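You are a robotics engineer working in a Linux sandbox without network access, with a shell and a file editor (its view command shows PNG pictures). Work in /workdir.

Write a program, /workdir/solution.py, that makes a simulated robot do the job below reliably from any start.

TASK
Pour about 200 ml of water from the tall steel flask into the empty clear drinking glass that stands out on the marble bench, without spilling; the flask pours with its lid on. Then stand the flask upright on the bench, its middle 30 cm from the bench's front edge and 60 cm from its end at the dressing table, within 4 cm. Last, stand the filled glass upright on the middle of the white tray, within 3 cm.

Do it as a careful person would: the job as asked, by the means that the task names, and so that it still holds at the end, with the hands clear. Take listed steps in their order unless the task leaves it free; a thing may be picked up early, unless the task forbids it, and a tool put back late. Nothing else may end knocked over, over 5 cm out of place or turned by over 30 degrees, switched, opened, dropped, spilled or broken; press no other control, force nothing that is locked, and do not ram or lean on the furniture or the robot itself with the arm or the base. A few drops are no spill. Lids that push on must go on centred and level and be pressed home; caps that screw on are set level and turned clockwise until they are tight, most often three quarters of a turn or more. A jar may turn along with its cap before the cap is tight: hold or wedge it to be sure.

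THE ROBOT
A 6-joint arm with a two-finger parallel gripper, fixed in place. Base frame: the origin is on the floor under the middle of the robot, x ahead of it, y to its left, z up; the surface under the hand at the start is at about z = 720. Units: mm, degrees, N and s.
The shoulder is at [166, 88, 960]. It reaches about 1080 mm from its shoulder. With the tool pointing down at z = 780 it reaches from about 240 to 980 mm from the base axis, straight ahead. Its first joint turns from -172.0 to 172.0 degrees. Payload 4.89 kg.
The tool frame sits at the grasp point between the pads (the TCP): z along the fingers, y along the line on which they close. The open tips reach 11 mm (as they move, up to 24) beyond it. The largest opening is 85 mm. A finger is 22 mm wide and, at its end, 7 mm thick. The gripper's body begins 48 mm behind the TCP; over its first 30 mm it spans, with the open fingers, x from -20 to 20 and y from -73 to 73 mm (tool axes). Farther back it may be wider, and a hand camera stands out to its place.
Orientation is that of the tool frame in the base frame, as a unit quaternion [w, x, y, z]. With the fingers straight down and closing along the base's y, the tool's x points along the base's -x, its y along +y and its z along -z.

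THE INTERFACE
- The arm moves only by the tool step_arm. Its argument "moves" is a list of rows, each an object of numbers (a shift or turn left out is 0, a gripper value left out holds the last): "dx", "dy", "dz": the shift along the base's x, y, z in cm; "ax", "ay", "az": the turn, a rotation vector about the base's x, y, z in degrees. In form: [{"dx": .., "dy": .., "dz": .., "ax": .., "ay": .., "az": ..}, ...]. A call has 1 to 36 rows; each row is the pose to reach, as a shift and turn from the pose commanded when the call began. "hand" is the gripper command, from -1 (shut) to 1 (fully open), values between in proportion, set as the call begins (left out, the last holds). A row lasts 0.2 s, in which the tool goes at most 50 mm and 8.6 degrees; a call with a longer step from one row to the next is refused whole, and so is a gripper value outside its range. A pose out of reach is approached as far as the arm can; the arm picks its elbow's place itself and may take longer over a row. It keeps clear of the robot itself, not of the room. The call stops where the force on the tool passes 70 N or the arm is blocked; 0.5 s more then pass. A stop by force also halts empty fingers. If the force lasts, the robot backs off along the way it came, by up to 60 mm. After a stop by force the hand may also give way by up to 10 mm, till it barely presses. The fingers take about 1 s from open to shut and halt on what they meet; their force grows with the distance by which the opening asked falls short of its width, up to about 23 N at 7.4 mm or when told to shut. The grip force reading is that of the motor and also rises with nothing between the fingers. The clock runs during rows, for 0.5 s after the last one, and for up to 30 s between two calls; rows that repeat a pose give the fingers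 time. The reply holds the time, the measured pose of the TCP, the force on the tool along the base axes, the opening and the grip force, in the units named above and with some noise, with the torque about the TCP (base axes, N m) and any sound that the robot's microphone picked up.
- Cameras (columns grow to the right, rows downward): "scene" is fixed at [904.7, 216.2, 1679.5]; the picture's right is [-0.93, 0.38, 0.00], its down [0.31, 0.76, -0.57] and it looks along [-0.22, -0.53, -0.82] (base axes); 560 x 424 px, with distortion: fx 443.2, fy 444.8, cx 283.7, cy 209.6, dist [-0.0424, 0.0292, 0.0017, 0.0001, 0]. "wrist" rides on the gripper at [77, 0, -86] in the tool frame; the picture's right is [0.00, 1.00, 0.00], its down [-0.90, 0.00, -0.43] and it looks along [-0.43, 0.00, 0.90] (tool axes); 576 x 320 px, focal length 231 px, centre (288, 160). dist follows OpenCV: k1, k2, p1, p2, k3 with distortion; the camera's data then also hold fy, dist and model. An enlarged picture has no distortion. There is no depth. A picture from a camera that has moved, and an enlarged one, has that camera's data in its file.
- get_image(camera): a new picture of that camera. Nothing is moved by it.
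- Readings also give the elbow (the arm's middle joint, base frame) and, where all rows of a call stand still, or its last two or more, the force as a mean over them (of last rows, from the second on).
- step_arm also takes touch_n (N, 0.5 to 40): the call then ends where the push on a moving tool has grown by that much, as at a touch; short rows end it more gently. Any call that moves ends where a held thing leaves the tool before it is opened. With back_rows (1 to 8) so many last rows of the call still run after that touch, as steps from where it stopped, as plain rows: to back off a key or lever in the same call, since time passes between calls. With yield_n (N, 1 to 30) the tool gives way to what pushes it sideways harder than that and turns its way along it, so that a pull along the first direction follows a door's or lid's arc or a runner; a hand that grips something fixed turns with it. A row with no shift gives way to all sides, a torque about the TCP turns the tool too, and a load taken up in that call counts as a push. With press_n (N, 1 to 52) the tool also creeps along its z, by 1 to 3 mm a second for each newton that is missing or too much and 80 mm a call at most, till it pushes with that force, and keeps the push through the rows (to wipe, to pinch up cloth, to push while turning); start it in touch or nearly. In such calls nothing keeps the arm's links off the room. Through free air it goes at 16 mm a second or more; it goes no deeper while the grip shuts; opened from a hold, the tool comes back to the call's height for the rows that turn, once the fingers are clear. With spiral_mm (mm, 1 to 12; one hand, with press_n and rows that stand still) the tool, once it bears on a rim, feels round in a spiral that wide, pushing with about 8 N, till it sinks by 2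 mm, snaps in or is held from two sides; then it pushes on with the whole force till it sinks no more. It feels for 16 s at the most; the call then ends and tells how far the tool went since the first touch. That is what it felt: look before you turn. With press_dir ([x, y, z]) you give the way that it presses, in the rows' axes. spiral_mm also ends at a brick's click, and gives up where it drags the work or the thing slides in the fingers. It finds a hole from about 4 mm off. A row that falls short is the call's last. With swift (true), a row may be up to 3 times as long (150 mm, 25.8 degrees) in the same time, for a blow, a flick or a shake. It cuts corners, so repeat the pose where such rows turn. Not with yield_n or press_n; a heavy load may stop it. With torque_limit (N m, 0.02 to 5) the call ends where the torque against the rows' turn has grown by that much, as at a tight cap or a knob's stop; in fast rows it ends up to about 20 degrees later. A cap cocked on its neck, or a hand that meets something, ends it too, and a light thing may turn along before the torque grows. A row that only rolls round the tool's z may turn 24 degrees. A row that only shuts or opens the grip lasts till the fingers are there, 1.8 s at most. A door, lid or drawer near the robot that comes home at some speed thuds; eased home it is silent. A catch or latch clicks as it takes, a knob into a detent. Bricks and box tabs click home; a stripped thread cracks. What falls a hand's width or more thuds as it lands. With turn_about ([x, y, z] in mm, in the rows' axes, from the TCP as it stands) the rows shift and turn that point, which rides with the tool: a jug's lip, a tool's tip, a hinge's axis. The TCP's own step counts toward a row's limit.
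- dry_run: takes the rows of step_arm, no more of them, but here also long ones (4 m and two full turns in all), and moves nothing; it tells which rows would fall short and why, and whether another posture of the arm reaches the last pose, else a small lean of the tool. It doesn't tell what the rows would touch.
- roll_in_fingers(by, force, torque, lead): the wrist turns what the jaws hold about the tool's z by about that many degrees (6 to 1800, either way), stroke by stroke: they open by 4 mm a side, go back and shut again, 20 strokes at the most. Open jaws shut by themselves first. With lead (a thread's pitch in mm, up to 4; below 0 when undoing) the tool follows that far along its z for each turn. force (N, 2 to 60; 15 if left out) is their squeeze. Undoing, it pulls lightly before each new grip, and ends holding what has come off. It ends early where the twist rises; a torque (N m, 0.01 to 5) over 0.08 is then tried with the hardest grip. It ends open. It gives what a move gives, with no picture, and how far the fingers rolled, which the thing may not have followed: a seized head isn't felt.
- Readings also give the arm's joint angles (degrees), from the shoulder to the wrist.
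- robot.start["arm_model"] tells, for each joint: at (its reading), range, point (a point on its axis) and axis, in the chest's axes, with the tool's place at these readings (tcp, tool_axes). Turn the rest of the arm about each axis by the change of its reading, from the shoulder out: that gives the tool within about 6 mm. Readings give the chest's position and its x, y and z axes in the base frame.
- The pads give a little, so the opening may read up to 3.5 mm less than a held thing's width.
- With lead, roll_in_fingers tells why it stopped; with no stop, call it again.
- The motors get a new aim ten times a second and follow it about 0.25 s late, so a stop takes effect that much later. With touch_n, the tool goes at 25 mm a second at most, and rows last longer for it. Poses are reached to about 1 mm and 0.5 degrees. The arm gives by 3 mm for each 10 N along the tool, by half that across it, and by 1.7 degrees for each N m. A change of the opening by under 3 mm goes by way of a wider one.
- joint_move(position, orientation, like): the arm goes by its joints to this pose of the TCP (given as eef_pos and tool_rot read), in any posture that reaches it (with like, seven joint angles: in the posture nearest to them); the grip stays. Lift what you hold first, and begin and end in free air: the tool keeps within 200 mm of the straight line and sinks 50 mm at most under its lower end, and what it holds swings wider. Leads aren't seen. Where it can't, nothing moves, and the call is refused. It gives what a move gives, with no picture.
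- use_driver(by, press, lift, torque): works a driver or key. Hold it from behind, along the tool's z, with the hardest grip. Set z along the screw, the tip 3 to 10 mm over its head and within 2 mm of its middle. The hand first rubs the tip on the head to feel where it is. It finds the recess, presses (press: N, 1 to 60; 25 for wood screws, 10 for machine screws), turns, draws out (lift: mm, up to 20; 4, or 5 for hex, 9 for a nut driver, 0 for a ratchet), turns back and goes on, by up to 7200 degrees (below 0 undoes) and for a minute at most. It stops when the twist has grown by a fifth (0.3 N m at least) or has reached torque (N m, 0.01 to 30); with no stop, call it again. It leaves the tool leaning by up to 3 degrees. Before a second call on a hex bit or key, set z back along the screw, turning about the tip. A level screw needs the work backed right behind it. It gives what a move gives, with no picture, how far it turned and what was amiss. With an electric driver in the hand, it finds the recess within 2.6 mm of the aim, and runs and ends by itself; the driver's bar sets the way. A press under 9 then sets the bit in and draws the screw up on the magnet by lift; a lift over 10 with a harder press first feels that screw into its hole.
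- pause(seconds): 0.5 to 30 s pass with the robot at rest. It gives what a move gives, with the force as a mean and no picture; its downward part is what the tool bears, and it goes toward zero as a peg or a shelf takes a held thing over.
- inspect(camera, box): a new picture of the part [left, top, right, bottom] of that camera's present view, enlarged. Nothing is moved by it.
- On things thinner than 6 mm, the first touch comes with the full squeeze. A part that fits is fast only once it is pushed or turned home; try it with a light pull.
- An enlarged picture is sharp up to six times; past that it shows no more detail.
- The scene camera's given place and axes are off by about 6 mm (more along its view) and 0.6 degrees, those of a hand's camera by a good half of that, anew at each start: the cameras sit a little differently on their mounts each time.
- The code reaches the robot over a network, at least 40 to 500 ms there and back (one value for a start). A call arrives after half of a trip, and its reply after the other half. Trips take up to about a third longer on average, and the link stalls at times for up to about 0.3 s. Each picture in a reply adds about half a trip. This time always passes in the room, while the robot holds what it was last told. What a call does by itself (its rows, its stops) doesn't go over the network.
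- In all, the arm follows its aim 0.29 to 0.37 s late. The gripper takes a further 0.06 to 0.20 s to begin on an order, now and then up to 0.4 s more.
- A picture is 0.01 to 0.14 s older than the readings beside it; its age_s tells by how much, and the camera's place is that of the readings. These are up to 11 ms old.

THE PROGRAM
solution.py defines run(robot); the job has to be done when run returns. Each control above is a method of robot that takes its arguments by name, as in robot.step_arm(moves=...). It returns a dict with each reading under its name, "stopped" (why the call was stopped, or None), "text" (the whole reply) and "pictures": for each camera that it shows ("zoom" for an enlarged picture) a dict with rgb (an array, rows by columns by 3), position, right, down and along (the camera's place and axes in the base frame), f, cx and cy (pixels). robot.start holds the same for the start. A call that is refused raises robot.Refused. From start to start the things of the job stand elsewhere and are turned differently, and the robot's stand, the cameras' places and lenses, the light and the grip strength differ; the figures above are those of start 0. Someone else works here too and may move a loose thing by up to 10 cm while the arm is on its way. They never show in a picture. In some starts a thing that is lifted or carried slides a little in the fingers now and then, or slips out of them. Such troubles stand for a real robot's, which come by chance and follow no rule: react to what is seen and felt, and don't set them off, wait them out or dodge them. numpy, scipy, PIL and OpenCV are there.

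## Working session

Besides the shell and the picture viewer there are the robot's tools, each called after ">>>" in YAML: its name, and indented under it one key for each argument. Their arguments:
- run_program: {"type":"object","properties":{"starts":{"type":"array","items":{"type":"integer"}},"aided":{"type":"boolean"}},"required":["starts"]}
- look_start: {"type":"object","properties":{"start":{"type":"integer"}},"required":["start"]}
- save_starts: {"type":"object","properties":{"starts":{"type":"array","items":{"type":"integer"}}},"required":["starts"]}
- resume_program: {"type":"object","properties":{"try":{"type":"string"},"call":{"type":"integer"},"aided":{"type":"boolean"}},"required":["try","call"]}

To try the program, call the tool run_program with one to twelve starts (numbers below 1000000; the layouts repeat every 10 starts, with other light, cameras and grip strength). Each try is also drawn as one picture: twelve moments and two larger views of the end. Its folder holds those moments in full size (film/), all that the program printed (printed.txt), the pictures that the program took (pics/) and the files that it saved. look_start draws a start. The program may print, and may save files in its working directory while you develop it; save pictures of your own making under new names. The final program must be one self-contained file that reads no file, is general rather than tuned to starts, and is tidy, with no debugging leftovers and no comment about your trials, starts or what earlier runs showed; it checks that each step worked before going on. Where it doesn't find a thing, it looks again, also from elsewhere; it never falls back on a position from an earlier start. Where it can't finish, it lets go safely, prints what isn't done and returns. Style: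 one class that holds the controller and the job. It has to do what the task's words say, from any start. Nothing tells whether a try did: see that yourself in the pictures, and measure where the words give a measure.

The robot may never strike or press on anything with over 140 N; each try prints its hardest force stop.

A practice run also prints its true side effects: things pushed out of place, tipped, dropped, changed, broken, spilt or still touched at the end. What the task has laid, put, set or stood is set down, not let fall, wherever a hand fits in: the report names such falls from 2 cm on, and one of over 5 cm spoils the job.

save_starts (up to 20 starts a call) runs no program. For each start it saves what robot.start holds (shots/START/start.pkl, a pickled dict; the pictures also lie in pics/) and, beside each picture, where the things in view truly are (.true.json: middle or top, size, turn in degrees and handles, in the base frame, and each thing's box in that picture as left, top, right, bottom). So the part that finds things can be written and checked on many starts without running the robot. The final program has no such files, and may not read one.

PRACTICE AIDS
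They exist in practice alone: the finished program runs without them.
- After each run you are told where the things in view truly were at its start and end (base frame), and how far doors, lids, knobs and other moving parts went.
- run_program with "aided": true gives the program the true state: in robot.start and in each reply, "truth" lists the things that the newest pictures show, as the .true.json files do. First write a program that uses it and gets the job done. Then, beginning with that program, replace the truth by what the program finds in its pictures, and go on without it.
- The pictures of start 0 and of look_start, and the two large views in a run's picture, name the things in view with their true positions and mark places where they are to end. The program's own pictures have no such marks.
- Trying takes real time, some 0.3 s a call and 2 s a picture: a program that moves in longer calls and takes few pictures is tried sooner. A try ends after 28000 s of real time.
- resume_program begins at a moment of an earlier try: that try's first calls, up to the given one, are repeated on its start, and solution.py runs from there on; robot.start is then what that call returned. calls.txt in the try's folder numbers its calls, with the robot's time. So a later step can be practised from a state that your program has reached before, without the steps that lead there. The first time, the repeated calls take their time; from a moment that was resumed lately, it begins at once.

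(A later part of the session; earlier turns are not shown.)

```bash
cd /workdir/dev && ls && cat mk.sh && wc -l *.py && cat head.py motion.py
```

```text
__pycache__
aided.py
base.py
cam.py
err.py
fake.py
fake2.py
final.py
finding.py
fit.py
head.py
job.py
kin.py
level.py
look.py
mk.sh
mont.py
motion.py
n.txt
off.py
ov.py
show.py
summ.py
t.txt
t_cal.py
t_near.py
t_sur.py
tasks.py
truth.py
vision.py
cd /workdir/dev; cat head.py motion.py look.py vision.py finding.py tasks.py > job.py; grep -v "# DEBUG" job.py > final.py; awk "length>120{print FILENAME\": \"FNR}" final.py
    97 aided.py
    84 base.py
    20 cam.py
     6 err.py
    55 fake.py
    12 fake2.py
  1138 final.py
   119 finding.py
    33 fit.py
   133 head.py
  1141 job.py
    38 kin.py
    12 level.py
   108 look.py
    11 mont.py
   240 motion.py
    22 off.py
    16 ov.py
    13 show.py
     6 summ.py
     7 t_cal.py
    20 t_near.py
    13 t_sur.py
   403 tasks.py
    12 truth.py
   138 vision.py
  3897 total
"""Pour a glass of water from the flask, stand the flask at its place, put the glass on the tray.

The flask is too wide for the jaws and too heavy for a pinch on its handle, so both fingers go
through the handle's loop from the side and spread. It is poured by rolling the wrist, and the
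water is measured by the weight that the flask loses.

A hand pose is [x, y, z, heading, pitch, roll] in mm and degrees. At pitch 0 and roll 0 the
fingers lie level along the heading, with the camera on top. A thing's place is [x, y, heading].
"""
import itertools

import cv2
import numpy as np
from scipy.optimize import least_squares
from scipy.spatial.transform import Rotation, Slerp

UP = np.array([0.0, 0.0, 1.0])
BENCH_Z = 720.0

# The job. The flask's place is given along the bench from its end, and in from its front edge.
POUR_ML = 200.0
FLASK_PLACE = (600.0, 300.0)
ML_PER_NEWTON = 101.9

# The flask: heights above its foot, and distances from its axis towards the handle.
FLASK_RADIUS, LID_RADIUS = 57.0, 58.5
COLLAR_FOOT, COLLAR_TOP, LID_TOP = 236.0, 292.0, 314.0
LOOP_OUT, LOOP_UP, LOOP_DEPTH = 79.0, 212.0, 8.0     # where the TCP sits in the handle's loop
LIP_FROM_TCP = (155.0, 78.0)                         # of the held flask: towards the spout, and up
UPRIGHT_LEVER, LEAN_PER_MM = 76.5, 0.35              # its weight's lever in the hand tells how it leans
FLASK_MIDDLE_OUT = 7.0
ML_PER_DEGREE = 90.0                                 # the most that one more degree of tilt pours
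DRY_TILT = 60.0                                      # nothing runs out at this tilt
# Parts by which it can be turned: bearing from the handle, distance, height, half width, longest
# stroke, and how far the flask walks outwards and sideways for each radian that it turns.
PUSH_PARTS = ((0.0, 88.0, 270.0, 12.5, 45.0, (35.0, 24.0)),
              (180.0, 66.0, 281.0, 10.0, 25.0, (26.0, 40.0)))

GLASS_RADIUS, GLASS_HEIGHT = 35.0, 132.0
GLASS_TAPER = 0.09                                   # its width grows by so much for each mm of height
GLASS_GRIPS = ((15.0, 64.0), (0.0, 80.0), (30.0, 70.0))       # pitch of the hand, height of the grip
TRAY_HALF, TRAY_RIM, TRAY_FLOOR = (151.0, 118.0), 16.0, 4.0
LIFT = 32.0                                          # a thing is lifted so far off what it stands on
HEIGHTS = {"flask": LID_TOP, "glass": GLASS_HEIGHT, "tray": TRAY_RIM}

BENCH_SIZE = (1050.0, 780.0)                         # the part of it that is searched
END_SKEW = 0.035                                     # its end is not quite square to its front edge
MOUNT_ERRORS = np.array([3.0, 3.0, 4.0, 0.35, 0.35, 0.35, 6.0, 6.0, 10.0, 0.6, 0.6, 0.6])     # wrist, scene
# The bars of the flask's handle, and its spout: middle, half length, half section.
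FLASK_BARS = np.array([((99, 0, 216), (0, 0, 54), (4, 11.5, 0)), ((57, 0, 196), (0, 0, 32), (3, 12.5, 0)),
                       ((80, 0, 273), (12, 0, 0), (0, 11.5, 7)), ((80, 0, 154), (12, 0, 0), (0, 11.5, 5)),
                       ((-68, 0, 290), (4, 0, 0), (0, 12, 3))])
CLEAR_CONTRAST = {"tone": 0.6, "yellow": 0.2, "light": 0.08}       # of an edge, by what it shows in
CHANCE = 0.25                                        # the share of that which any texture may give
# Searching, in mm: the coarse grid's step and blur, then the blurs of the ever finer fits.
COARSE_SEARCH = {"flask": (10.0, 10.0), "glass": (3.0, 2.0), "tray": (24.0, 24.0)}
FINE_SEARCH = {"flask": (5.0, 3.0, 1.5), "glass": (2.0, 1.2), "tray": (14.0, 7.0, 3.5, 2.0)}
# Fixed furniture as boxes in the bench's frame: wall, dressing table, television stand and set.
FURNITURE = np.array([[(-3000, 790, -720), (3000, 3000, 3000)],
                      [(-3000, 230, -720), (-25, 3000, 320)],
                      [(950, 390, -720), (3000, 3000, 220)],
                      [(1150, 200, -720), (3000, 3000, 900)]], float)

# The arm: where its first two axes meet, and its link lengths.
ARM_BASE = np.array([60.0, 0.0, 960.0])
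UPPER_ARM, FOREARM, WRIST_SIDE, WRIST_LINK, TOOL_LENGTH = 425.0, 392.0, 134.0, 100.0, 242.0
LEVEL_HAND = Rotation.from_matrix([[0, 0, 1], [0, -1, 0], [1, 0, 0]])
TRAVEL_Z = BENCH_Z + 430.0
FREE, LADEN, NEAR, GENTLE, CREEP = (40, 7), (20, 3), (8, 2), (3, 1), (1.5, 1)     # mm and degrees a row
TIGHT, SAFE, AMPLE = 5.0, 15.0, 45.0                 # least, usual and best margin of a planned move
STAND_OFF = 100.0                                    # how far before a grip the hand comes down
HEADINGS = np.arange(0.0, 360.0, 10.0)
# Views over the bench: bearing and reach of the hand, its heading from that bearing, pitch, roll.
SURVEY_Z = BENCH_Z + 510.0
STEEP_VIEWS = ((25, 500, -50, 85, 180), (-20, 500, 45, 85, 180))
SLANT_VIEWS = ((-22, 580, -10, 35, 0), (-10, 640, 25, 28, -35), (22, 660, -50, 35, 20), (18, 560, 0, 35, 0))


def unit(v):
    return v / np.maximum(np.linalg.norm(v, axis=-1, keepdims=True), 1e-9)


def bearing(degrees):
    """Level unit vectors for these headings."""
    a = np.radians(degrees)
    return np.stack([np.cos(a), np.sin(a), np.zeros_like(a)], -1)


def heading_of(v):
    return np.degrees(np.arctan2(v[..., 1], v[..., 0]))


def wrap(degrees, middle=0.0):
    return (degrees - middle + 180.0) % 360.0 - 180.0 + middle


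def apart(a, b):
    return np.linalg.norm(a[:2] - b[:2])


def on_bench(xy, height=0.0):
    xy = np.asarray(xy, float)[..., :2]
    return np.concatenate([xy, np.full(xy.shape[:-1] + (1,), BENCH_Z + height)], -1)


def turn_of(poses):
    return Rotation.from_euler("ZYX", np.asarray(poses)[..., 3:], degrees=True) * LEVEL_HAND


def shifted(pose, ahead=0.0, up=0.0):
    """The pose moved along its fingers and upwards."""
    return np.r_[pose[:3] + ahead * turn_of(pose).apply(UP) + up * UP, pose[3:]]


class Job:
    """The controller and the job. A step that cannot be done raises RuntimeError."""

    def __init__(self, robot):
        self.robot = robot
        self.reply = robot.start
        self.aim = self.measured()                   # the pose last commanded: place and turn
        self.pose = None                             # the same as a hand pose, once the wrist is level
        self.mounts = {"wrist": np.zeros(6), "scene": np.zeros(6)}      # camera corrections
        self.scene = robot.start["pictures"]["scene"]
        self.bench = None                            # its front corner and the heading of its front edge
        self.places = dict.fromkeys(HEIGHTS)
        self.load = None                             # "flask", "glass" or None
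        self.taken_at = None                         # the pose in which the load was gripped
        self.held_width = self.held_weight = None    # the opening and the weight of that grip
        self.side = 1                                # 1: the handle is to the hand's right, -1: left
        self.full_weight = None                      # of the flask before the pour
        self.poured = 0.0

    # ------------------------------------------------------------------ moving and feeling

    def measured(self):
        w, x, y, z = self.reply["tool_rot"]
        return np.array(self.reply["eef_pos"], float), Rotation.from_quat([x, y, z, w])

    def follow(self, poses, speed, touch_n=None):
        """Go through these poses. False if the arm was stopped or fell short."""
        poses = np.atleast_2d(poses)
        places = np.vstack([self.aim[0], poses[:, :3]])
        turns = Rotation.concatenate([self.aim[1], turn_of(poses)])
        cost = np.maximum(np.linalg.norm(np.diff(places, axis=0), axis=1) / speed[0],
                          np.degrees((turns[1:] * turns[:-1].inv()).magnitude()) / speed[1])
        due = np.r_[0.0, np.cumsum(cost + 1e-6)]

        def at(ticks):
            return np.stack([np.interp(ticks, due, column) for column in places.T], 1), Slerp(due, turns)(ticks)

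        ticks = np.linspace(0.0, due[-1], int(np.ceil(due[-1])) + 1)[1:]
        for call in np.array_split(ticks, (len(ticks) + 35) // 36):
            place, turn = at(call)
            rows = np.hstack([(place - self.aim[0]) / 10.0, (turn * self.aim[1].inv()).as_rotvec(degrees=True)])
            moves = [dict(zip(("dx", "dy", "dz", "ax", "ay", "az"), row)) for row in rows.tolist()]
            self.reply = self.robot.step_arm(moves=moves, **({"touch_n": touch_n} if touch_n else {}))
            self.aim = place[-1], turn[-1]
            if self.reply["stopped"] or np.linalg.norm(self.measured()[0] - place[-1]) > 12.0:
                self.aim = self.measured()
                if touch_n:                          # a touch leaves the commanded pose on the path
                    place, turn = at(np.linspace(0.0, due[-1], 400))
                    nearest = np.argmin(np.linalg.norm(place - self.aim[0], axis=1))
                    self.aim = place[nearest], turn[nearest]
                axes = (self.aim[1] * LEVEL_HAND.inv()).as_matrix()
                self.pose = np.r_[self.aim[0], heading_of(axes[:, 0]),
                                  np.degrees([-np.arcsin(axes[2, 0]), np.arctan2(axes[2, 1], axes[2, 2])])]
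                return False
        self.pose = poses[-1].copy()
        return True

    def must_follow(self, poses, speed):
        if not self.follow(poses, speed):
            raise RuntimeError("the arm was stopped on its way")

    def swing_to(self, pose):
        """Go to the pose by the joints, with the wrist above the hand. False if the arm does not get there."""
        x, y, z, w = turn_of(pose).as_quat().tolist()
        joints = self.arm_shape(pose)[0][0]
        try:
            self.reply = self.robot.joint_move(position=pose[:3].tolist(), orientation=[w, x, y, z],
                                               like=joints.tolist())
        except self.robot.Refused:
            return False
        self.aim, self.pose = (pose[:3].copy(), turn_of(pose)), pose.copy()
        return np.abs(self.reply["joint angles"] - joints).max() < 20

    def cross(self, leg, speed):
        """Follow a leg in free air. Where the wrist's axes line up and the arm falls short, use the joints."""
        if not self.follow(leg, speed):
            off = np.linalg.norm(leg[:, :3] - self.pose[:3], axis=1) + 4.0 * np.abs(wrap(leg[:, 3] - self.pose[3]))
            rest = leg[np.argmin(off):]
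            rest = np.vstack([rest[np.abs(self.arm_shape(rest)[0][:, 5]) > 10.0], leg[-1]])
            if self.reply["stopped"] or not self.swing_to(rest[0]):
                raise RuntimeError("the arm was stopped on its way")
            self.must_follow(rest, speed)

    def set_hand(self, opening):
        """Ask for this opening (mm), wait for the fingers and tell the opening that they reach."""
        self.reply = self.robot.step_arm(moves=[{"dx": 0.0}] * 7, hand=opening / 42.5 - 1.0)
        return self.reply["grip_width"]

    def feel(self, seconds):
        """The mean force on the hand at rest, in N."""
        self.reply = self.robot.pause(seconds=seconds)
        return np.array(self.reply.get("mean force", self.reply["contact_force"]))

    def weigh(self, seconds):
        return -self.feel(seconds)[2]

    # ------------------------------------------------------------------ the arm among the things

    @staticmethod
    def arm_shape(poses):
        """Joint angles for poses with the wrist above the hand, and spheres that cover the arm."""
        poses = np.atleast_2d(poses)
        ahead = turn_of(poses).apply(UP)
        wrist = poses[:, :3] - TOOL_LENGTH * ahead
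        span = np.maximum(np.hypot(*(wrist - ARM_BASE)[:, :2].T), WRIST_SIDE + 1.0)
        first = heading_of(wrist - ARM_BASE) - np.degrees(np.arcsin(WRIST_SIDE / span))
        out, left = bearing(first), bearing(first + 90.0)
        forward = np.sum(ahead * out, 1)
        lean = np.arctan2(-ahead[:, 2] * np.sign(forward), np.abs(forward) + 0.01)
        link = np.sin(lean)[:, None] * out + np.cos(lean)[:, None] * UP
        upper_wrist = wrist + WRIST_LINK * link
        radius, height = np.sum((upper_wrist - ARM_BASE) * out, 1), upper_wrist[:, 2] - ARM_BASE[2]
        bend = np.arccos(np.clip((radius ** 2 + height ** 2 - UPPER_ARM ** 2 - FOREARM ** 2)
                                 / (2 * UPPER_ARM * FOREARM), -1, 1))
        lift = np.arctan2(radius, height) - np.arctan2(FOREARM * np.sin(bend), UPPER_ARM + FOREARM * np.cos(bend))
        swing = np.arctan2(np.sum(ahead * left, 1), np.sum(ahead * np.cross(left, link), 1))
        joints = np.stack([first, np.degrees(lift), 0 * first, np.degrees(bend), np.degrees(lift + bend - lean) - 90,
                           wrap(np.degrees(swing) - 90), poses[:, 5]], 1)
        elbow = ARM_BASE + UPPER_ARM * (np.sin(lift)[:, None] * out + np.cos(lift)[:, None] * UP)
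        lower_wrist = upper_wrist - WRIST_SIDE * left
        links = ((ARM_BASE + WRIST_SIDE * left, elbow + WRIST_SIDE * left, 7, 60), (elbow, elbow + 60 * left, 2, 58),
                 (elbow, lower_wrist, 10, 42), (lower_wrist - 20 * left, upper_wrist, 4, 43),
                 (upper_wrist + 10 * link, wrist, 3, 43), (wrist - 20 * ahead, wrist + 100 * ahead, 4, 43))
        centres = np.concatenate([np.linspace(a, b, n, axis=1) for a, b, n, _ in links], 1)
        return joints, centres, np.concatenate([np.full(n, r, float) for _, _, n, r in links])

    @staticmethod
    def hand_spheres(opening):
        """Spheres (x, y, z, radius in the tool frame) that cover the hand; the last is its camera."""
        half, tip = opening / 2.0, np.interp(opening, (25, 55, 85), (24, 20, 11))
        finger = [(half + 6, tip - 8, 15), (half + 7, tip - 24, 15), (half + 10, tip - 46, 21),
                  (half + 24, tip - 50, 17), (half / 2 + 36, -65, 22), (half / 2 + 8, -62, 24)]
        return np.array([(0, s * y, z, r) for s in (-1, 1) for y, z, r in finger]
                        + [(0, 0, -112, 42), (-38, 0, -97, 25), (77, 0, -90, 27)], float)

    def load_spheres(self, load, side):
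        """Spheres in the tool frame that cover the flask or the glass in the hand."""
        if load == "glass":
            return np.array([(0, 0, 0, 40.0), (45, 0, -10, 44.0)])
        if load != "flask":
            return np.zeros((0, 4))
        rims = [(52 * x, 52 * y, h, 8) for x, y, _ in bearing(np.arange(0, 360, 45)) for h in (6, LID_TOP - 6)]
        parts = np.array([(0, 0, h, 60) for h in np.linspace(56, 260, 6)] + rims
                         + [(88, 0, h, 20) for h in np.linspace(162, 270, 6)] + [(-66, 0, 284, 12)], float)
        out, across, up, radius = parts.T
        return np.stack([out - LOOP_OUT, side * (LOOP_UP - up), across - LOOP_DEPTH, radius], 1)

    @staticmethod
    def carried(poses, spheres):
        poses = np.atleast_2d(poses)
        return poses[:, None, :3] + np.einsum("nij,kj->nki", turn_of(poses).as_matrix(), spheres[:, :3])

    @staticmethod
    def cylinders(name, place):
        """Upright cylinders (middle, radius, height) that cover a thing which the arm could knock over."""
        if name != "flask":
            return [(place[:2], GLASS_RADIUS + 1.0, GLASS_HEIGHT)] if name == "glass" else []
        handle = bearing(place[2])[:2]
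        return [(place[:2], LID_RADIUS, LID_TOP), (place[:2] + 82 * handle, 27.0, 284.0),
                (place[:2] - 62 * handle, 15.0, COLLAR_TOP)]

    def margin(self, poses, load=None, side=None, spare=None, **places):
        """The least room (mm) that these poses leave to the things, the furniture and the joints' ends.

        The hand and its load may come close to the thing named by spare. Things may be given other
        places than those last seen.
        """
        joints, arm, arm_radii = self.arm_shape(poses)
        low, high = np.array([(-125, -80, -1, 20, -58, -163, -160), (125, 104, 1, 152, 260, 150, 160)], float)
        free = np.delete(np.minimum(joints - low, high - joints), 2, 1)
        span = np.linalg.norm(arm[:, -5, :2] - ARM_BASE[:2], axis=1)
        gaps = [SAFE + min(3.0 * free.min(), 2.0 * np.abs(joints[:, 5]).min(), span.min() - WRIST_SIDE - 25.0)]
        if np.abs(joints[:, 1] + joints[:, 3] - joints[:, 4] - 90).max() > 62:
            gaps.append(0.0)
        held = np.vstack([self.hand_spheres(55.0 if spare == "flask" else 85.0),
                          self.load_spheres(load, side or self.side)])
        centres = np.concatenate([arm, self.carried(poses, held)], 1)
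        radii, first = np.r_[arm_radii, held[:, 3]], len(arm_radii)

        local = self.in_bench_frame(centres)
        for box_low, box_high in FURNITURE:
            outside = np.maximum(np.maximum(box_low - local, local - box_high), 0.0)
            gaps.append((np.linalg.norm(outside, axis=-1) - radii).min())

        def gap(middle, radius, height, among):
            beside = np.linalg.norm(centres[:, among, :2] - middle, axis=-1) - radius
            above = local[:, among, 2] - height
            outside = np.hypot(np.maximum(beside, 0), np.maximum(above, 0))
            return (outside + np.minimum(np.maximum(beside, above), 0) - radii[among]).min()

        for name, place in {**self.places, **places}.items():
            if place is not None and name != load:
                gaps += [gap(*part, slice(first if name == spare else None)) for part in self.cylinders(name, place)]
        gaps += [gap(*part, slice(first - 7, None)) for part in (((0, 0), 215.0, 90.0), (ARM_BASE[:2], 85.0, 310.0))]
        own = np.linalg.norm(centres[:, first:, None] - arm[:, None, :19], axis=-1)
        return min(*gaps, (own - radii[first:, None] - arm_radii[:19]).min(), AMPLE)

    @staticmethod
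    def between(start, end, about_wrist=False, draw_in=0.0):
        """Poses from start to end: straight, or with the wrist on an arc round the robot."""
        ends = np.array([start, end], float)
        ends[:, 3] = wrap(ends[:, 3], heading_of(ends[0, :2] + ends[1, :2] - 2 * ARM_BASE[:2]) + 60.0)
        poses = np.linspace(*ends, 25)
        if about_wrist:
            wrist = ends[:, :3] - TOOL_LENGTH * turn_of(ends).apply(UP) - ARM_BASE
            radius = np.linspace(*np.hypot(*wrist[:, :2].T), 25)
            radius += draw_in * (450.0 - radius) * np.sin(np.linspace(0, np.pi, 25))
            poses[:, :2] = (ARM_BASE + radius[:, None] * bearing(np.linspace(*heading_of(wrist), 25))
                            + TOOL_LENGTH * turn_of(poses).apply(UP))[:, :2]
        return poses

    def route(self, start, end, load=None, side=None, **places):
        """The margin and the legs of the best way up, across, and down to the end pose."""
        best = None
        for height in (BENCH_Z, TRAVEL_Z) if load == "glass" else (TRAVEL_Z,):
            pitch = start[4] if load else 0.0
            top = [np.r_[pose[:2], max(pose[2], height), pose[3], pitch, pose[5]] for pose in (start, end)]
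            rise, descent = self.between(start, top[0]), self.between(top[1], end)
            most, first = (self.margin(poses, load, side, **places) for poses in (descent, top[0]))
            for shape in ((False, 0.0), (True, 0.0), (True, 0.5), (True, 1.0)):
                across = self.between(*top, *shape)
                room = self.margin(across, load, side, **places)
                if room > max(first - 1.0, -SAFE):   # a tight beginning does not bar the way out of it
                    room = max(room, SAFE)
                room = min(room, most)
                if best is None or room > best[0] + 2.0:
                    best = room, (rise, across, descent)
                if room >= most or most < 0:
                    break
            if best[0] >= SAFE:
                break
        return best

    def travel(self, end, watch=None):
        """Go to the pose. False, and not there, if the watched thing is no longer where it was."""
        room, (rise, across, descent) = self.route(self.pose, end, self.load)
        if room < TIGHT:
            raise RuntimeError("there is no free way")
        for leg in (rise, across):
            if np.abs(leg[-1] - leg[0]).max() > 0.5:
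                self.cross(leg, LADEN if self.load else FREE)
        if np.abs(descent[-1] - descent[0]).max() > 0.5:
            if watch and not self.still_there(watch):
                return False
            if not self.follow(descent, LADEN, touch_n=4.0 if watch else None):
                self.must_follow(descent[0], LADEN)
                if not watch:
                    raise RuntimeError("the arm met something on its way down")
                self.search(watch)
                return False
        return not watch or self.still_there(watch)

    def level_wrist(self, facing):
        """Change to the posture with the wrist above a level hand, high above the bench."""
        for turn, reach in itertools.product((0, -15, 15, -30), (620, 700)):
            if self.swing_to(np.r_[bearing(facing + turn)[:2] * reach, SURVEY_Z + 50.0, facing + turn, 0.0, 0.0]):
                return
        raise RuntimeError("the arm could not level its hand")
```

```bash
cd /workdir/dev && cat finding.py tasks.py
```

```text
    # ------------------------------------------------------------------ finding the things

    @staticmethod
    def bar_edges(eyes):
        """The outlines of handle and spout, and which of their points the flask's body leaves in sight."""
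        points, tangents = [], []
        for (middle, along, section), way in itertools.product(FLASK_BARS, (1, -1)):
            line = middle + np.linspace(-1, 1, max(int(along.max() / 4), 4))[:, None] * along
            points.append(line + section * np.tanh(6.0 * unit(np.cross(line - eyes, way * along))))
            tangents.append(way * unit(along) + 0 * line)
        points = np.concatenate(points, 1)
        rays = eyes - points
        below_lid = np.clip((LID_TOP - points[..., 2]) / np.maximum(rays[..., 2], 1.0), 0.0, 1.0)
        nearest = np.clip(-np.sum((points * rays)[..., :2], -1) / np.sum(rays[..., :2] ** 2, -1), 0.0, below_lid)
        passes = np.linalg.norm((points + nearest[..., None] * rays)[..., :2], axis=-1)
        return points, np.vstack(tangents), passes > FLASK_RADIUS - 2.0

    @staticmethod
    def side_edges(eyes, heights, radii):
        """The two sides of something round that stands upright."""
        ways = np.repeat([1.0, -1.0], len(heights))
        heights, radii = np.resize(heights, len(ways)), np.resize(radii, len(ways))
        aside = np.degrees(np.arccos(radii / np.maximum(np.linalg.norm(eyes[..., :2], axis=-1), radii)))
        return radii[:, None] * bearing(heading_of(eyes) + ways * aside) + heights[:, None] * UP, ways[:, None] * UP

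    def edges(self, name, eyes, rough):
        """A thing's edges in its own frame: what they show in, worth, points, directions, which are in sight.

        Seen from the eye, the thing lies to the left of an edge. Rough edges are fewer.
        """
        radial = bearing(HEADINGS[::3 if rough else 1])
        steep = unit(eyes - HEIGHTS[name] * UP)[..., 2] > 0.4
        if name == "glass":
            rim = GLASS_RADIUS * radial + GLASS_HEIGHT * UP, np.cross(UP, radial), True
            if steep.all():
                return [("light", 1.0, *rim)]
            down = np.linspace(8.0, 44.0, 6)
            wall = self.side_edges(eyes, GLASS_HEIGHT - down, GLASS_RADIUS - 1.3 - down * GLASS_TAPER / 2)
            return [("light", np.where(steep[:, 0], 1.0, 0.6), *rim), ("light", 0.5, *wall, ~steep)]
        if name == "flask":
            front = bearing(heading_of(eyes) + np.linspace(-55.0, 55.0, 10))
            collar = np.linspace(COLLAR_FOOT + 7.0, COLLAR_TOP - 7.0, 5)
            edges = [("yellow", 0.2, LID_RADIUS * radial + LID_TOP * UP, np.cross(UP, radial), steep),
                     ("tone", 0.15, FLASK_RADIUS * front + COLLAR_FOOT * UP, np.cross(UP, front), True),
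                     ("tone", 0.15, *self.side_edges(eyes, collar, FLASK_RADIUS), True)]
            return edges if rough else edges + [("tone", 0.7, *self.bar_edges(eyes))]
        count = 3 if rough else 12
        outward = bearing(np.repeat([0.0, 90.0, 180.0, 270.0], count))
        along = np.cross(UP, outward)
        points = (outward + np.tile(np.linspace(-0.8, 0.8, count), 4)[:, None] * along) * (*TRAY_HALF, 0.0)
        return [("yellow", 1.0, points + TRAY_RIM * UP, along, True)]

    def evidence(self, name, views, places, blur=2.0, rough=False):
        """For a thing at each of these places: how well the views bear it out, and how much of it they show."""
        origins, axes = on_bench(places)[:, None], Rotation.from_euler("z", places[:, 2:], degrees=True).as_matrix()
        if name == "glass" and self.places["tray"] is not None:
            origins[np.linalg.norm(places[:, :2] - self.places["tray"][:2], axis=1) < 100.0] += TRAY_FLOOR * UP
        score = sight = 0.0
        for view in views:
            eyes = (view["position"] - origins) @ axes
            for key, worth, points, tangents, shown in self.edges(name, eyes, rough):
                rays = points - eyes
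                reach = np.maximum(blur, 1.2 * np.linalg.norm(rays, axis=-1, keepdims=True) / view["f"])
                outward = reach * unit(np.cross(rays, tangents)) @ axes.swapaxes(1, 2)
                points = origins + points @ axes.swapaxes(1, 2)
                if key == "light":                   # a thin line: dark, but from the side it may also shine
                    inner, on, outer = (self.sample(view, key, points + step * outward) for step in (-2.0, 0.0, 2.0))
                    shine = (on - np.maximum(inner, outer)) * (unit(rays)[..., 2] > -0.4)
                    contrast = np.maximum(np.minimum(inner, outer) - on, shine)
                else:
                    contrast = self.sample(view, key, points + outward) - self.sample(view, key, points - outward)
                shown = shown & ~np.isnan(contrast)
                strength = np.clip(contrast / CLEAR_CONTRAST[key], -0.3, 1.0)
                score += worth * np.where(shown, strength - CHANCE, 0.0).mean(1)
                sight += worth * shown.mean(1)
        return score, sight

    def candidates(self, name, views, near):
        """The likeliest places of a thing on a coarse grid over the bench, or round a place."""
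        step, blur = COARSE_SEARCH[name]
        middle = None if near is None else self.in_bench_frame(on_bench(near))[:2]
        grid = self.bench_grid(step, *(() if near is None else (middle - 130.0, middle + 130.0)))
        score = np.full(grid.shape[:2], -np.inf)
        for heading in np.arange(0.0, 180.0, 12.0) if name == "tray" else (0.0,):
            for rows in np.array_split(np.arange(len(grid)), grid.size // 20000 + 1):
                places = grid[rows].reshape(-1, 3) * (1, 1, 0) + (0, 0, heading)
                found = self.evidence(name, views, places, blur, rough=True)[0]
                score[rows] = np.maximum(score[rows], found.reshape(len(rows), -1))
        peaks = score == cv2.dilate(score, np.ones((5, 5), np.uint8))
        return grid[peaks][np.argsort(-score[peaks])[:8], :2]

    def find(self, name, views, near=None):
        """A thing's place from these views, anywhere on the bench or near a place. None if it is not seen."""
        def best_around(place, blur, turns):
            turns = (0.0,) if name == "glass" else turns
            places = place + np.array(list(itertools.product(*[0.7 * blur * np.array([0, -1, 1])] * 2, turns)))
            score, sight = self.evidence(name, views, places, blur)
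            if near is not None:                     # what the views leave open stays as it was
                off = np.c_[places[:, :2] - near[:2], wrap(places[:, 2] - near[2])]
                score = score - 0.04 * np.tanh(np.linalg.norm(off, axis=1) / 15.0)
            best = score.argmax()
            return score[best], sight[best], places[best]

        def refined(place):
            for blur in blurs:
                for _ in range(4):
                    old = place
                    score, sight, place = best_around(place, blur, (0.0, -0.6 * blur, 0.6 * blur))
                    if np.array_equal(place, old):
                        break
            return score, sight, place

        views, blurs = [self.unhidden(view, name) for view in views], FINE_SEARCH[name]
        starts = [best_around(np.r_[xy, 0.0], blurs[0], HEADINGS)[2] for xy in self.candidates(name, views, near)]
        fits = [refined(place) for place in starts + ([] if near is None else [near])]
        self.debug = sorted(fits, key=lambda fit: -fit[0])  # DEBUG
        score, sight, place = max(fits, key=lambda fit: fit[0])
        return place if score > 0.08 + 0.12 * sight else None
    # ------------------------------------------------------------------ taking up and setting down

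    def grip_margin(self, pose, name, place, side=None):
        """The room for reaching in to a thing at that place and lifting it, or for the reverse."""
        room = self.margin(self.between(shifted(pose, -STAND_OFF), pose), spare=name, **{name: place})
        return room if room < 0 else min(room, self.margin(self.between(pose, shifted(pose, up=LIFT)), name, side))

    def take_margin(self, pose, name, place, side=None):
        room = self.grip_margin(pose, name, place, side)
        return room if room < 0 else min(room, self.route(self.pose, shifted(pose, -STAND_OFF), **{name: place})[0])

    def put_margin(self, start, pose, name, place, side=None):
        room = self.grip_margin(pose, name, place, side)
        if room < 0:
            return room
        back = shifted(pose, -STAND_OFF)
        return min(room, self.route(shifted(start, up=LIFT), shifted(pose, up=LIFT), name, side)[0],
                   self.route(back, back, **{name: place})[0])

    def take(self, name, grip_pose, openings, widths, least_weight):
        """Reach in, grip and lift a thing. False, with the hand clear again, if that did not work."""
        self.set_hand(openings[0])
        if not self.travel(shifted(grip_pose(), -STAND_OFF), watch=name):
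            return False
        self.must_follow(shifted(grip_pose(), -0.65 * STAND_OFF), NEAR)
        if not self.still_there(name):
            return False
        pose, self.aim = grip_pose(), (self.measured()[0], self.aim[1])
        self.must_follow(shifted(pose, -0.65 * STAND_OFF), NEAR)
        self.follow(pose, GENTLE, touch_n=2.0)
        if apart(self.pose, pose) < 3.0 and widths[0] < self.set_hand(openings[1]) < widths[1]:
            self.load, self.taken_at, self.held_width = name, pose, self.reply["grip_width"]
            self.follow(shifted(pose, up=LIFT), GENTLE)
            self.held_weight = self.weigh(2.0)
            if self.held_weight > least_weight and abs(self.reply["grip_width"] - self.held_width) < 2.5:
                return True
            self.set_down()
        else:
            self.let_go(openings[0])
        self.search(name)
        return False

    def set_down(self):
        """Lower the load until it stands, and let go of it."""
        weight = self.weigh(1.0)
        if weight > 1.0:
            if self.load == "flask":                 # it may have swung in the fingers: bring it upright
                lever = 1000.0 * np.linalg.norm(self.reply["moment"][:2]) / weight
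                lean = np.clip(LEAN_PER_MM * (UPRIGHT_LEVER - lever), 0.0, 7.0)
                self.follow(np.r_[self.pose[:5], self.side * (90.0 + lean)], GENTLE)
            self.follow(np.r_[self.pose[:2], self.taken_at[2] - 8.0, self.pose[3:]], CREEP, touch_n=0.6 * weight)
            for _ in range(8):
                if self.weigh(1.0) < 0.4 * weight:
                    break
                self.follow(shifted(self.pose, up=-1.0), NEAR)
        self.let_go(55.0 if self.load == "flask" else 85.0)

    def let_go(self, opening):
        """Open the grip and draw back, first giving way to a handle that leans on the fingers."""
        self.set_hand(opening)
        self.load = None
        self.follow(np.r_[self.pose[:5], 90.0 * round(self.pose[5] / 90.0)], GENTLE)
        across, ahead = turn_of(self.pose).apply([(1, 0, 0), (0, 0, 1)])
        clear, way = self.pose[:3] @ ahead - STAND_OFF, 0.0
        for _ in range(30):
            push = self.feel(1.0) @ across
            if abs(push) > 0.7 or way:
                step, way = np.sign(push if abs(push) > 0.7 else way), np.sign(push) * (abs(push) > 0.7)
                self.follow(self.pose + np.r_[2.0 * step * across, 0.0, 0.0, 0.0], NEAR)
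            elif self.follow(shifted(self.pose, clear - self.pose[:3] @ ahead), GENTLE, touch_n=1.5):
                return
        raise RuntimeError("the fingers do not come free")

    # ------------------------------------------------------------------ the flask

    @staticmethod
    def loop_pose(flask, side):
        """The pose with both fingers through the handle's loop."""
        heading = flask[2] + 90.0 * side
        place = on_bench(flask, LOOP_UP) + LOOP_OUT * bearing(flask[2]) + LOOP_DEPTH * bearing(heading)
        return np.r_[place, heading, 0.0, 90.0 * side]

    @staticmethod
    def push_poses(flask, turn, part, skew):
        """Poses in which the shut fingertips come up to the handle or the spout and push it round."""
        offset, out, up, half_width, stroke, walk = part
        way = np.sign(turn)
        angles = np.linspace(0.0, min(abs(turn), stroke), 12)
        radial, forward = (bearing(flask[2] + offset + way * (angles + a)) for a in (0.0, 90.0))
        walked = np.cumsum(walk[0] * radial + walk[1] * forward, 0) * np.radians(angles[1])
        tips = on_bench(flask, up) + walked - walked[0] + out * radial - half_width * forward
        headings = heading_of(forward) + way * skew
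        return np.c_[tips - 24.0 * bearing(headings), headings, 0 * angles, 0 * angles + 90.0 * way]

    def plan_push(self, turn):
        """The margin, the part and the skew of the best stroke that turns the flask that way."""
        plans = []
        for part, skew in itertools.product(PUSH_PARTS, (20.0, 10.0, 30.0, 40.0)):
            poses = self.push_poses(self.places["flask"], turn, part, skew)
            plans.append((min(self.margin(poses, spare="flask"),
                              self.route(self.pose, shifted(poses[0], -STAND_OFF))[0]), part, skew))
        return max(plans, key=lambda plan: min(plan[0], 2 * SAFE))

    def turn_flask(self, turn):
        _, part, skew = self.plan_push(turn)
        self.set_hand(0.0)
        if self.travel(shifted(self.push_poses(self.places["flask"], turn, part, skew)[0], -STAND_OFF), "flask"):
            poses = self.push_poses(self.places["flask"], turn, part, skew)
            self.must_follow(shifted(poses[0], -0.6 * STAND_OFF), NEAR)
            self.follow(poses, GENTLE, touch_n=12.0)
            self.must_follow(shifted(self.pose, -0.8 * STAND_OFF), NEAR)
            self.places["flask"] = self.places["flask"] + (0.0, 0.0, wrap(self.pose[3] - poses[0, 3]))
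            self.set_hand(85.0)
            self.search("flask")

    def plan_hook(self, to_pour, least=SAFE):
        """The side from which to take the flask, and by how much it has to be turned first."""
        plans = []
        for turn, side in itertools.product(sorted(range(-150, 151, 10), key=abs), (1, -1)):
            cost = 20.0 + 0.5 * abs(turn) if turn else 0.0
            if plans and max(plans)[0] >= 2 * SAFE - cost:
                break
            place = self.places["flask"] + (0.0, 0.0, turn)
            pose = self.loop_pose(place, side)
            room = self.take_margin(pose, "flask", place, side)
            if room >= least and turn:
                room = min(room, 2 * self.plan_push(turn)[0])
            if room >= least:
                room = min(room, 2 * SAFE, 2 * self.plan_stand(pose, side)[0])
            if room >= least and (not to_pour or self.plan_pour(pose, side)[0] >= least):
                plans.append((room - cost, side, turn))
        if not plans and least <= TIGHT:
            raise RuntimeError("the flask's handle cannot be reached")
        return max(plans)[1:] if plans else self.plan_hook(to_pour, TIGHT)

    def take_flask(self, to_pour):
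        for _ in range(10):
            self.side, turn = self.plan_hook(to_pour)
            if turn:
                self.turn_flask(turn + np.sign(turn) * 5.0)
            elif self.take("flask", lambda: self.loop_pose(self.places["flask"], self.side),
                           (55.0, 85.0), (68.0, 82.0), 6.0):
                return
        raise RuntimeError("the flask could not be taken")

    def flask_goal(self):
        along, inward = bearing(self.bench[2] + np.array([0, 90]))[:, :2]
        return self.bench[:2] + FLASK_PLACE[0] * along + FLASK_PLACE[1] * inward

    def plan_stand(self, start, side):
        """The margin and the place for the flask at its goal, best with the handle away from the glass."""
        goal, plans = self.flask_goal(), []
        away = unit(goal - self.places["glass"][:2])
        for give in (0.0, 22.0):
            for heading in HEADINGS[::2]:
                handle = bearing(heading)[:2]
                place = np.r_[goal + give * away - FLASK_MIDDLE_OUT * handle, heading]
                room = self.put_margin(start, self.loop_pose(place, side), "flask", place, side)
                plans.append((room + 4.0 * handle @ away, room, place))
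            best = max(plans, key=lambda plan: plan[0])
            if best[1] >= SAFE:
                break
        return best[1:]

    def stand_flask(self):
        """Stand the flask at its goal, and see that it is there."""
        for _ in range(4):
            if self.load == "flask":
                place = self.plan_stand(self.pose, self.side)[1]
                if not self.travel(shifted(self.loop_pose(place, self.side), up=LIFT), watch="glass"):
                    continue
                self.places["flask"] = place
                self.set_down()
            self.still_there("flask")
            place = self.places["flask"]
            if apart(place[:2] + FLASK_MIDDLE_OUT * bearing(place[2])[:2], self.flask_goal()) < 28.0:
                return
            self.take_flask(to_pour=False)
        raise RuntimeError("the flask does not stay at its place")

    # ------------------------------------------------------------------ pouring

    def pour_poses(self, heading, side, tilts, lip=None):
        """Poses that keep the lip (tool frame) over the glass, and bring it down as the flask tilts."""
        lip = (-LIP_FROM_TCP[0], -side * LIP_FROM_TCP[1], -14.0) if lip is None else lip
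        tilts = np.atleast_1d(tilts)
        poses = np.zeros((len(tilts), 6)) + (0.0, 0.0, 0.0, heading, 0.0, 0.0)
        poses[:, 5] = side * (90.0 - tilts)
        heights = GLASS_HEIGHT + np.interp(tilts, (0, 66, 70), (325, 40, 22))
        poses[:, :3] = (on_bench(self.places["glass"]) - 8.0 * bearing(heading + 90.0 * side)
                        + heights[:, None] * UP - turn_of(poses).apply(lip))
        return poses

    def rim_in_sight(self, pose, side):
        """The share of the glass's rim that the scene camera sees past the arm and the flask."""
        rim = on_bench(self.places["glass"], GLASS_HEIGHT) + GLASS_RADIUS * bearing(HEADINGS)
        spheres = self.robot_spheres("scene", pose, "flask", side)
        return 1.0 - self.hidden(np.array(self.scene["position"]), rim, *spheres).mean()

    def plan_pour(self, start, side):
        """The worth and the heading of the best pour: with room, and the glass in the scene camera's sight."""
        plans = [(-np.inf, 0.0)]
        for heading in HEADINGS:
            poses = self.pour_poses(heading, side, np.linspace(0.0, 88.0, 12))
            over = self.margin(poses, "flask", side, spare="glass")
            if over > 0:
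                room = min(over, self.route(start, poses[0], "flask", side)[0])
                sight = self.rim_in_sight(poses[0], side) + 2 * self.rim_in_sight(poses[9], side)
                plans.append((room + sight * min(2.0 * (over - SAFE), 20.0) * (room >= SAFE), heading))
        return max(plans)

    def felt_lip(self):
        """The lip in the commanded tool frame, from how the hand sags and where the load's weight acts."""
        place, turn = self.measured()
        force, moment = (np.array(self.reply[key]) for key in ("contact_force", "moment"))
        lever = 1000.0 * np.cross(force, moment) / (force @ force)
        depth = np.clip(lever @ turn.apply(UP) - 7.0, -32.0, 2.0)
        lip = place + turn.apply((-LIP_FROM_TCP[0], -self.side * LIP_FROM_TCP[1], depth))
        return self.aim[1].inv().apply(lip - self.aim[0])

    def pour(self):
        for _ in range(6):
            if self.load != "flask":
                self.take_flask(to_pour=True)
            worth, heading = self.plan_pour(self.pose, self.side)
            if worth < TIGHT:
                raise RuntimeError("there is no room to pour")
            self.travel(self.pour_poses(heading, self.side, 0.0)[0])
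            if not self.glass_stays():
                self.search("glass")
                continue
            try:
                self.must_follow(self.pour_poses(heading, self.side, np.linspace(0.0, DRY_TILT, 13)), (12.0, 2.0))
                done = self.run_water(heading)
            finally:
                tilts = np.linspace(90.0 - abs(self.pose[5]), 0.0, 13)
                self.must_follow(self.pose + self.pour_poses(heading, self.side, tilts)
                                 - self.pour_poses(heading, self.side, tilts[0]), (12.0, 2.0))
            if done:
                return
            self.search("glass")
        raise RuntimeError("the glass does not stay under the spout")

    def glass_stays(self):
        """Whether the glass is still under the spout, as far as the scene camera can see it."""
        old, new = self.places["glass"], self.look_again("glass", ("scene",))
        if new is None:
            return False
        self.places["glass"] = new if apart(new, old) > 6.0 else old
        return apart(new, old) < 10.0

    def run_water(self, heading):
        """Tilt on by small steps until the flask has lost the water's weight. False if the glass moves."""
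        def tilt_to(tilt, speed):
            tilts = np.linspace(90.0 - abs(self.pose[5]), tilt, 5)[1:]
            self.must_follow(self.pour_poses(heading, self.side, tilts, lip), speed)

        def weigh_poured(seconds):
            self.weigh(3.0)
            self.poured = (self.full_weight - self.weigh(seconds)) * ML_PER_NEWTON

        self.weigh(3.0)
        weight, lip = self.weigh(20.0), self.felt_lip()
        self.full_weight = self.full_weight or weight
        tilt = max(np.degrees(np.arctan(3.13 + 0.26 * (17.7 - weight))) - 2.0, DRY_TILT)
        for _ in range(4):
            while self.poured < POUR_ML - 10.0:
                if tilt > 92.0:
                    raise RuntimeError(f"the flask gave only {self.poured:.0f} ml")
                lip = 0.6 * lip + 0.4 * self.felt_lip()
                if not self.glass_stays():
                    return False
                tilt_to(tilt, (3.0, 0.5))
                weigh_poured(5.0 if self.poured < POUR_ML / 2 else 10.0)
                tilt += np.clip((POUR_ML - self.poured) / ML_PER_DEGREE, 0.15, 1.0)
            tilt_to(DRY_TILT, (5.0, 1.0))
            weigh_poured(20.0)
            if self.poured > POUR_ML - 15.0:
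                break
        return True

    # ------------------------------------------------------------------ the glass

    @staticmethod
    def glass_pose(place, heading, pitch, height):
        return np.r_[on_bench(place, height), heading, pitch, 0.0]

    def plan_serve(self, start):
        """The margin and the pose for setting the glass, gripped as in start, on the tray's middle."""
        tray, plans = self.places["tray"], []
        for give in (0.0, 18.0):                     # a tray at the end of the arm's reach is served a little short
            place = tray - give * bearing(heading_of(tray))
            for heading in HEADINGS:
                pose = self.glass_pose(place, heading, start[4], start[2] - BENCH_Z + TRAY_FLOOR)
                room = self.put_margin(start, pose, "glass", place)
                plans.append((room - 0.03 * abs(wrap(heading - start[3])), room, pose))
            best = max(plans, key=lambda plan: plan[0])
            if best[1] >= TIGHT:
                break
        return best[1:]

    def take_glass(self):
        for _ in range(6):
            self.still_there("tray")
            plans = []
            for grip in GLASS_GRIPS:
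                poses = [self.glass_pose(self.places["glass"], heading, *grip) for heading in HEADINGS]
                takes = [(self.take_margin(pose, "glass", self.places["glass"]), pose) for pose in poses]
                outward = heading_of(self.places["tray"])
                takes.sort(key=lambda take: 0.03 * abs(wrap(take[1][3] - outward)) - take[0])
                plans += [(min(room, self.plan_serve(pose)[0]), pose[3], *grip) for room, pose in takes[:6:2]]
                room, *grip = max(plans, key=lambda plan: plan[0])
                if room >= SAFE:
                    break
            if room < TIGHT:
                raise RuntimeError("there is no room to carry the glass to the tray")
            if self.take("glass", lambda: self.glass_pose(self.places["glass"], *grip), (85.0, 0.0), (58.0, 76.0), 1.2):
                return
        raise RuntimeError("the glass could not be taken")

    def carry_glass(self, end):
        """Carry the glass to the pose by short stretches, raising it by as much as it slides down in the fingers."""
        room, legs = self.route(self.pose, end, "glass")
        if room < TIGHT:
            raise RuntimeError("there is no free way for the glass")
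        path = np.vstack(legs)
        stretch = np.cumsum(np.linalg.norm(np.diff(path, axis=0), axis=1)) // 20.0
        raised = 0.0
        for pose in path[1:][np.r_[np.diff(stretch) > 0, True]]:
            for _ in range(6):
                arrived = self.follow(shifted(pose, up=raised), (5.0, 1.5), touch_n=2.0)
                wider = self.reply["grip_width"] - self.held_width
                if wider < -8.0:
                    return False
                if wider > 0.45 or not arrived and abs(self.weigh(1.0) - self.held_weight) > 1.5:
                    slid = np.clip(wider / GLASS_TAPER, 8.0, LIFT)
                    self.held_width, raised = self.reply["grip_width"], raised + slid
                    self.follow(shifted(self.pose, up=slid), GENTLE)
                elif arrived:
                    break
            else:
                raise RuntimeError("the glass meets something on its way")
        return True

    def bring_glass(self):
        """Carry the glass over the tray's middle. False if it slips out on the way."""
        for _ in range(5):
            pose = self.plan_serve(self.taken_at)[1]
            if not self.carry_glass(np.r_[pose[:2], self.pose[2], pose[3:]]):
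                return False
            old, tray = self.places["tray"], self.look_again("tray")
            if tray is None:
                self.carry_glass(np.r_[self.taken_at[:2], self.pose[2], self.taken_at[3:]])
                return False
            self.places["tray"] = tray
            if apart(tray, old) < 6.0:
                return True
        raise RuntimeError("the tray does not stay in its place")

    def serve_glass(self):
        """Stand the glass on the middle of the tray, and see that it is there."""
        for _ in range(4):
            self.take_glass()
            self.bring_glass()
            self.places["glass"] = np.r_[self.pose[:2], 0.0]
            self.set_down()
            self.search("glass")
            self.still_there("tray")
            if apart(self.places["glass"], self.places["tray"]) < 24.0:
                return
        raise RuntimeError("the glass does not stay on the middle of the tray")

    # ------------------------------------------------------------------ the job

    def clear_away(self):
        """Put back what the hand still holds, and lift the hand clear."""
        if self.load:
            self.travel(shifted(self.taken_at, up=LIFT))
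            self.set_down()
        if self.pose is not None and self.pose[2] < TRAVEL_Z:
            if not self.follow(np.r_[self.pose[:2], TRAVEL_Z, self.pose[3:]], NEAR, touch_n=4.0):
                raise RuntimeError("it catches on something")

    def run(self):
        steps = [("finding the things", self.survey), ("pouring the water", self.pour),
                 ("standing the flask at its place", self.stand_flask),
                 ("standing the glass on the tray", self.serve_glass),
                 ("checking the flask's place", self.stand_flask)]
        try:
            while steps:
                steps[0][1]()
                steps.pop(0)
            print(f"Done: {self.poured:.0f} ml poured, the flask at its place, the glass on the tray.")
        except (RuntimeError, self.robot.Refused) as trouble:
            print(f"Stopped, because {trouble}. Not done: {', '.join(text for text, _ in steps)}.")
        try:
            self.clear_away()
        except (RuntimeError, self.robot.Refused) as trouble:
            print(f"The hand is not clear, because {trouble}.")


def run(robot):
    Job(robot).run()
```

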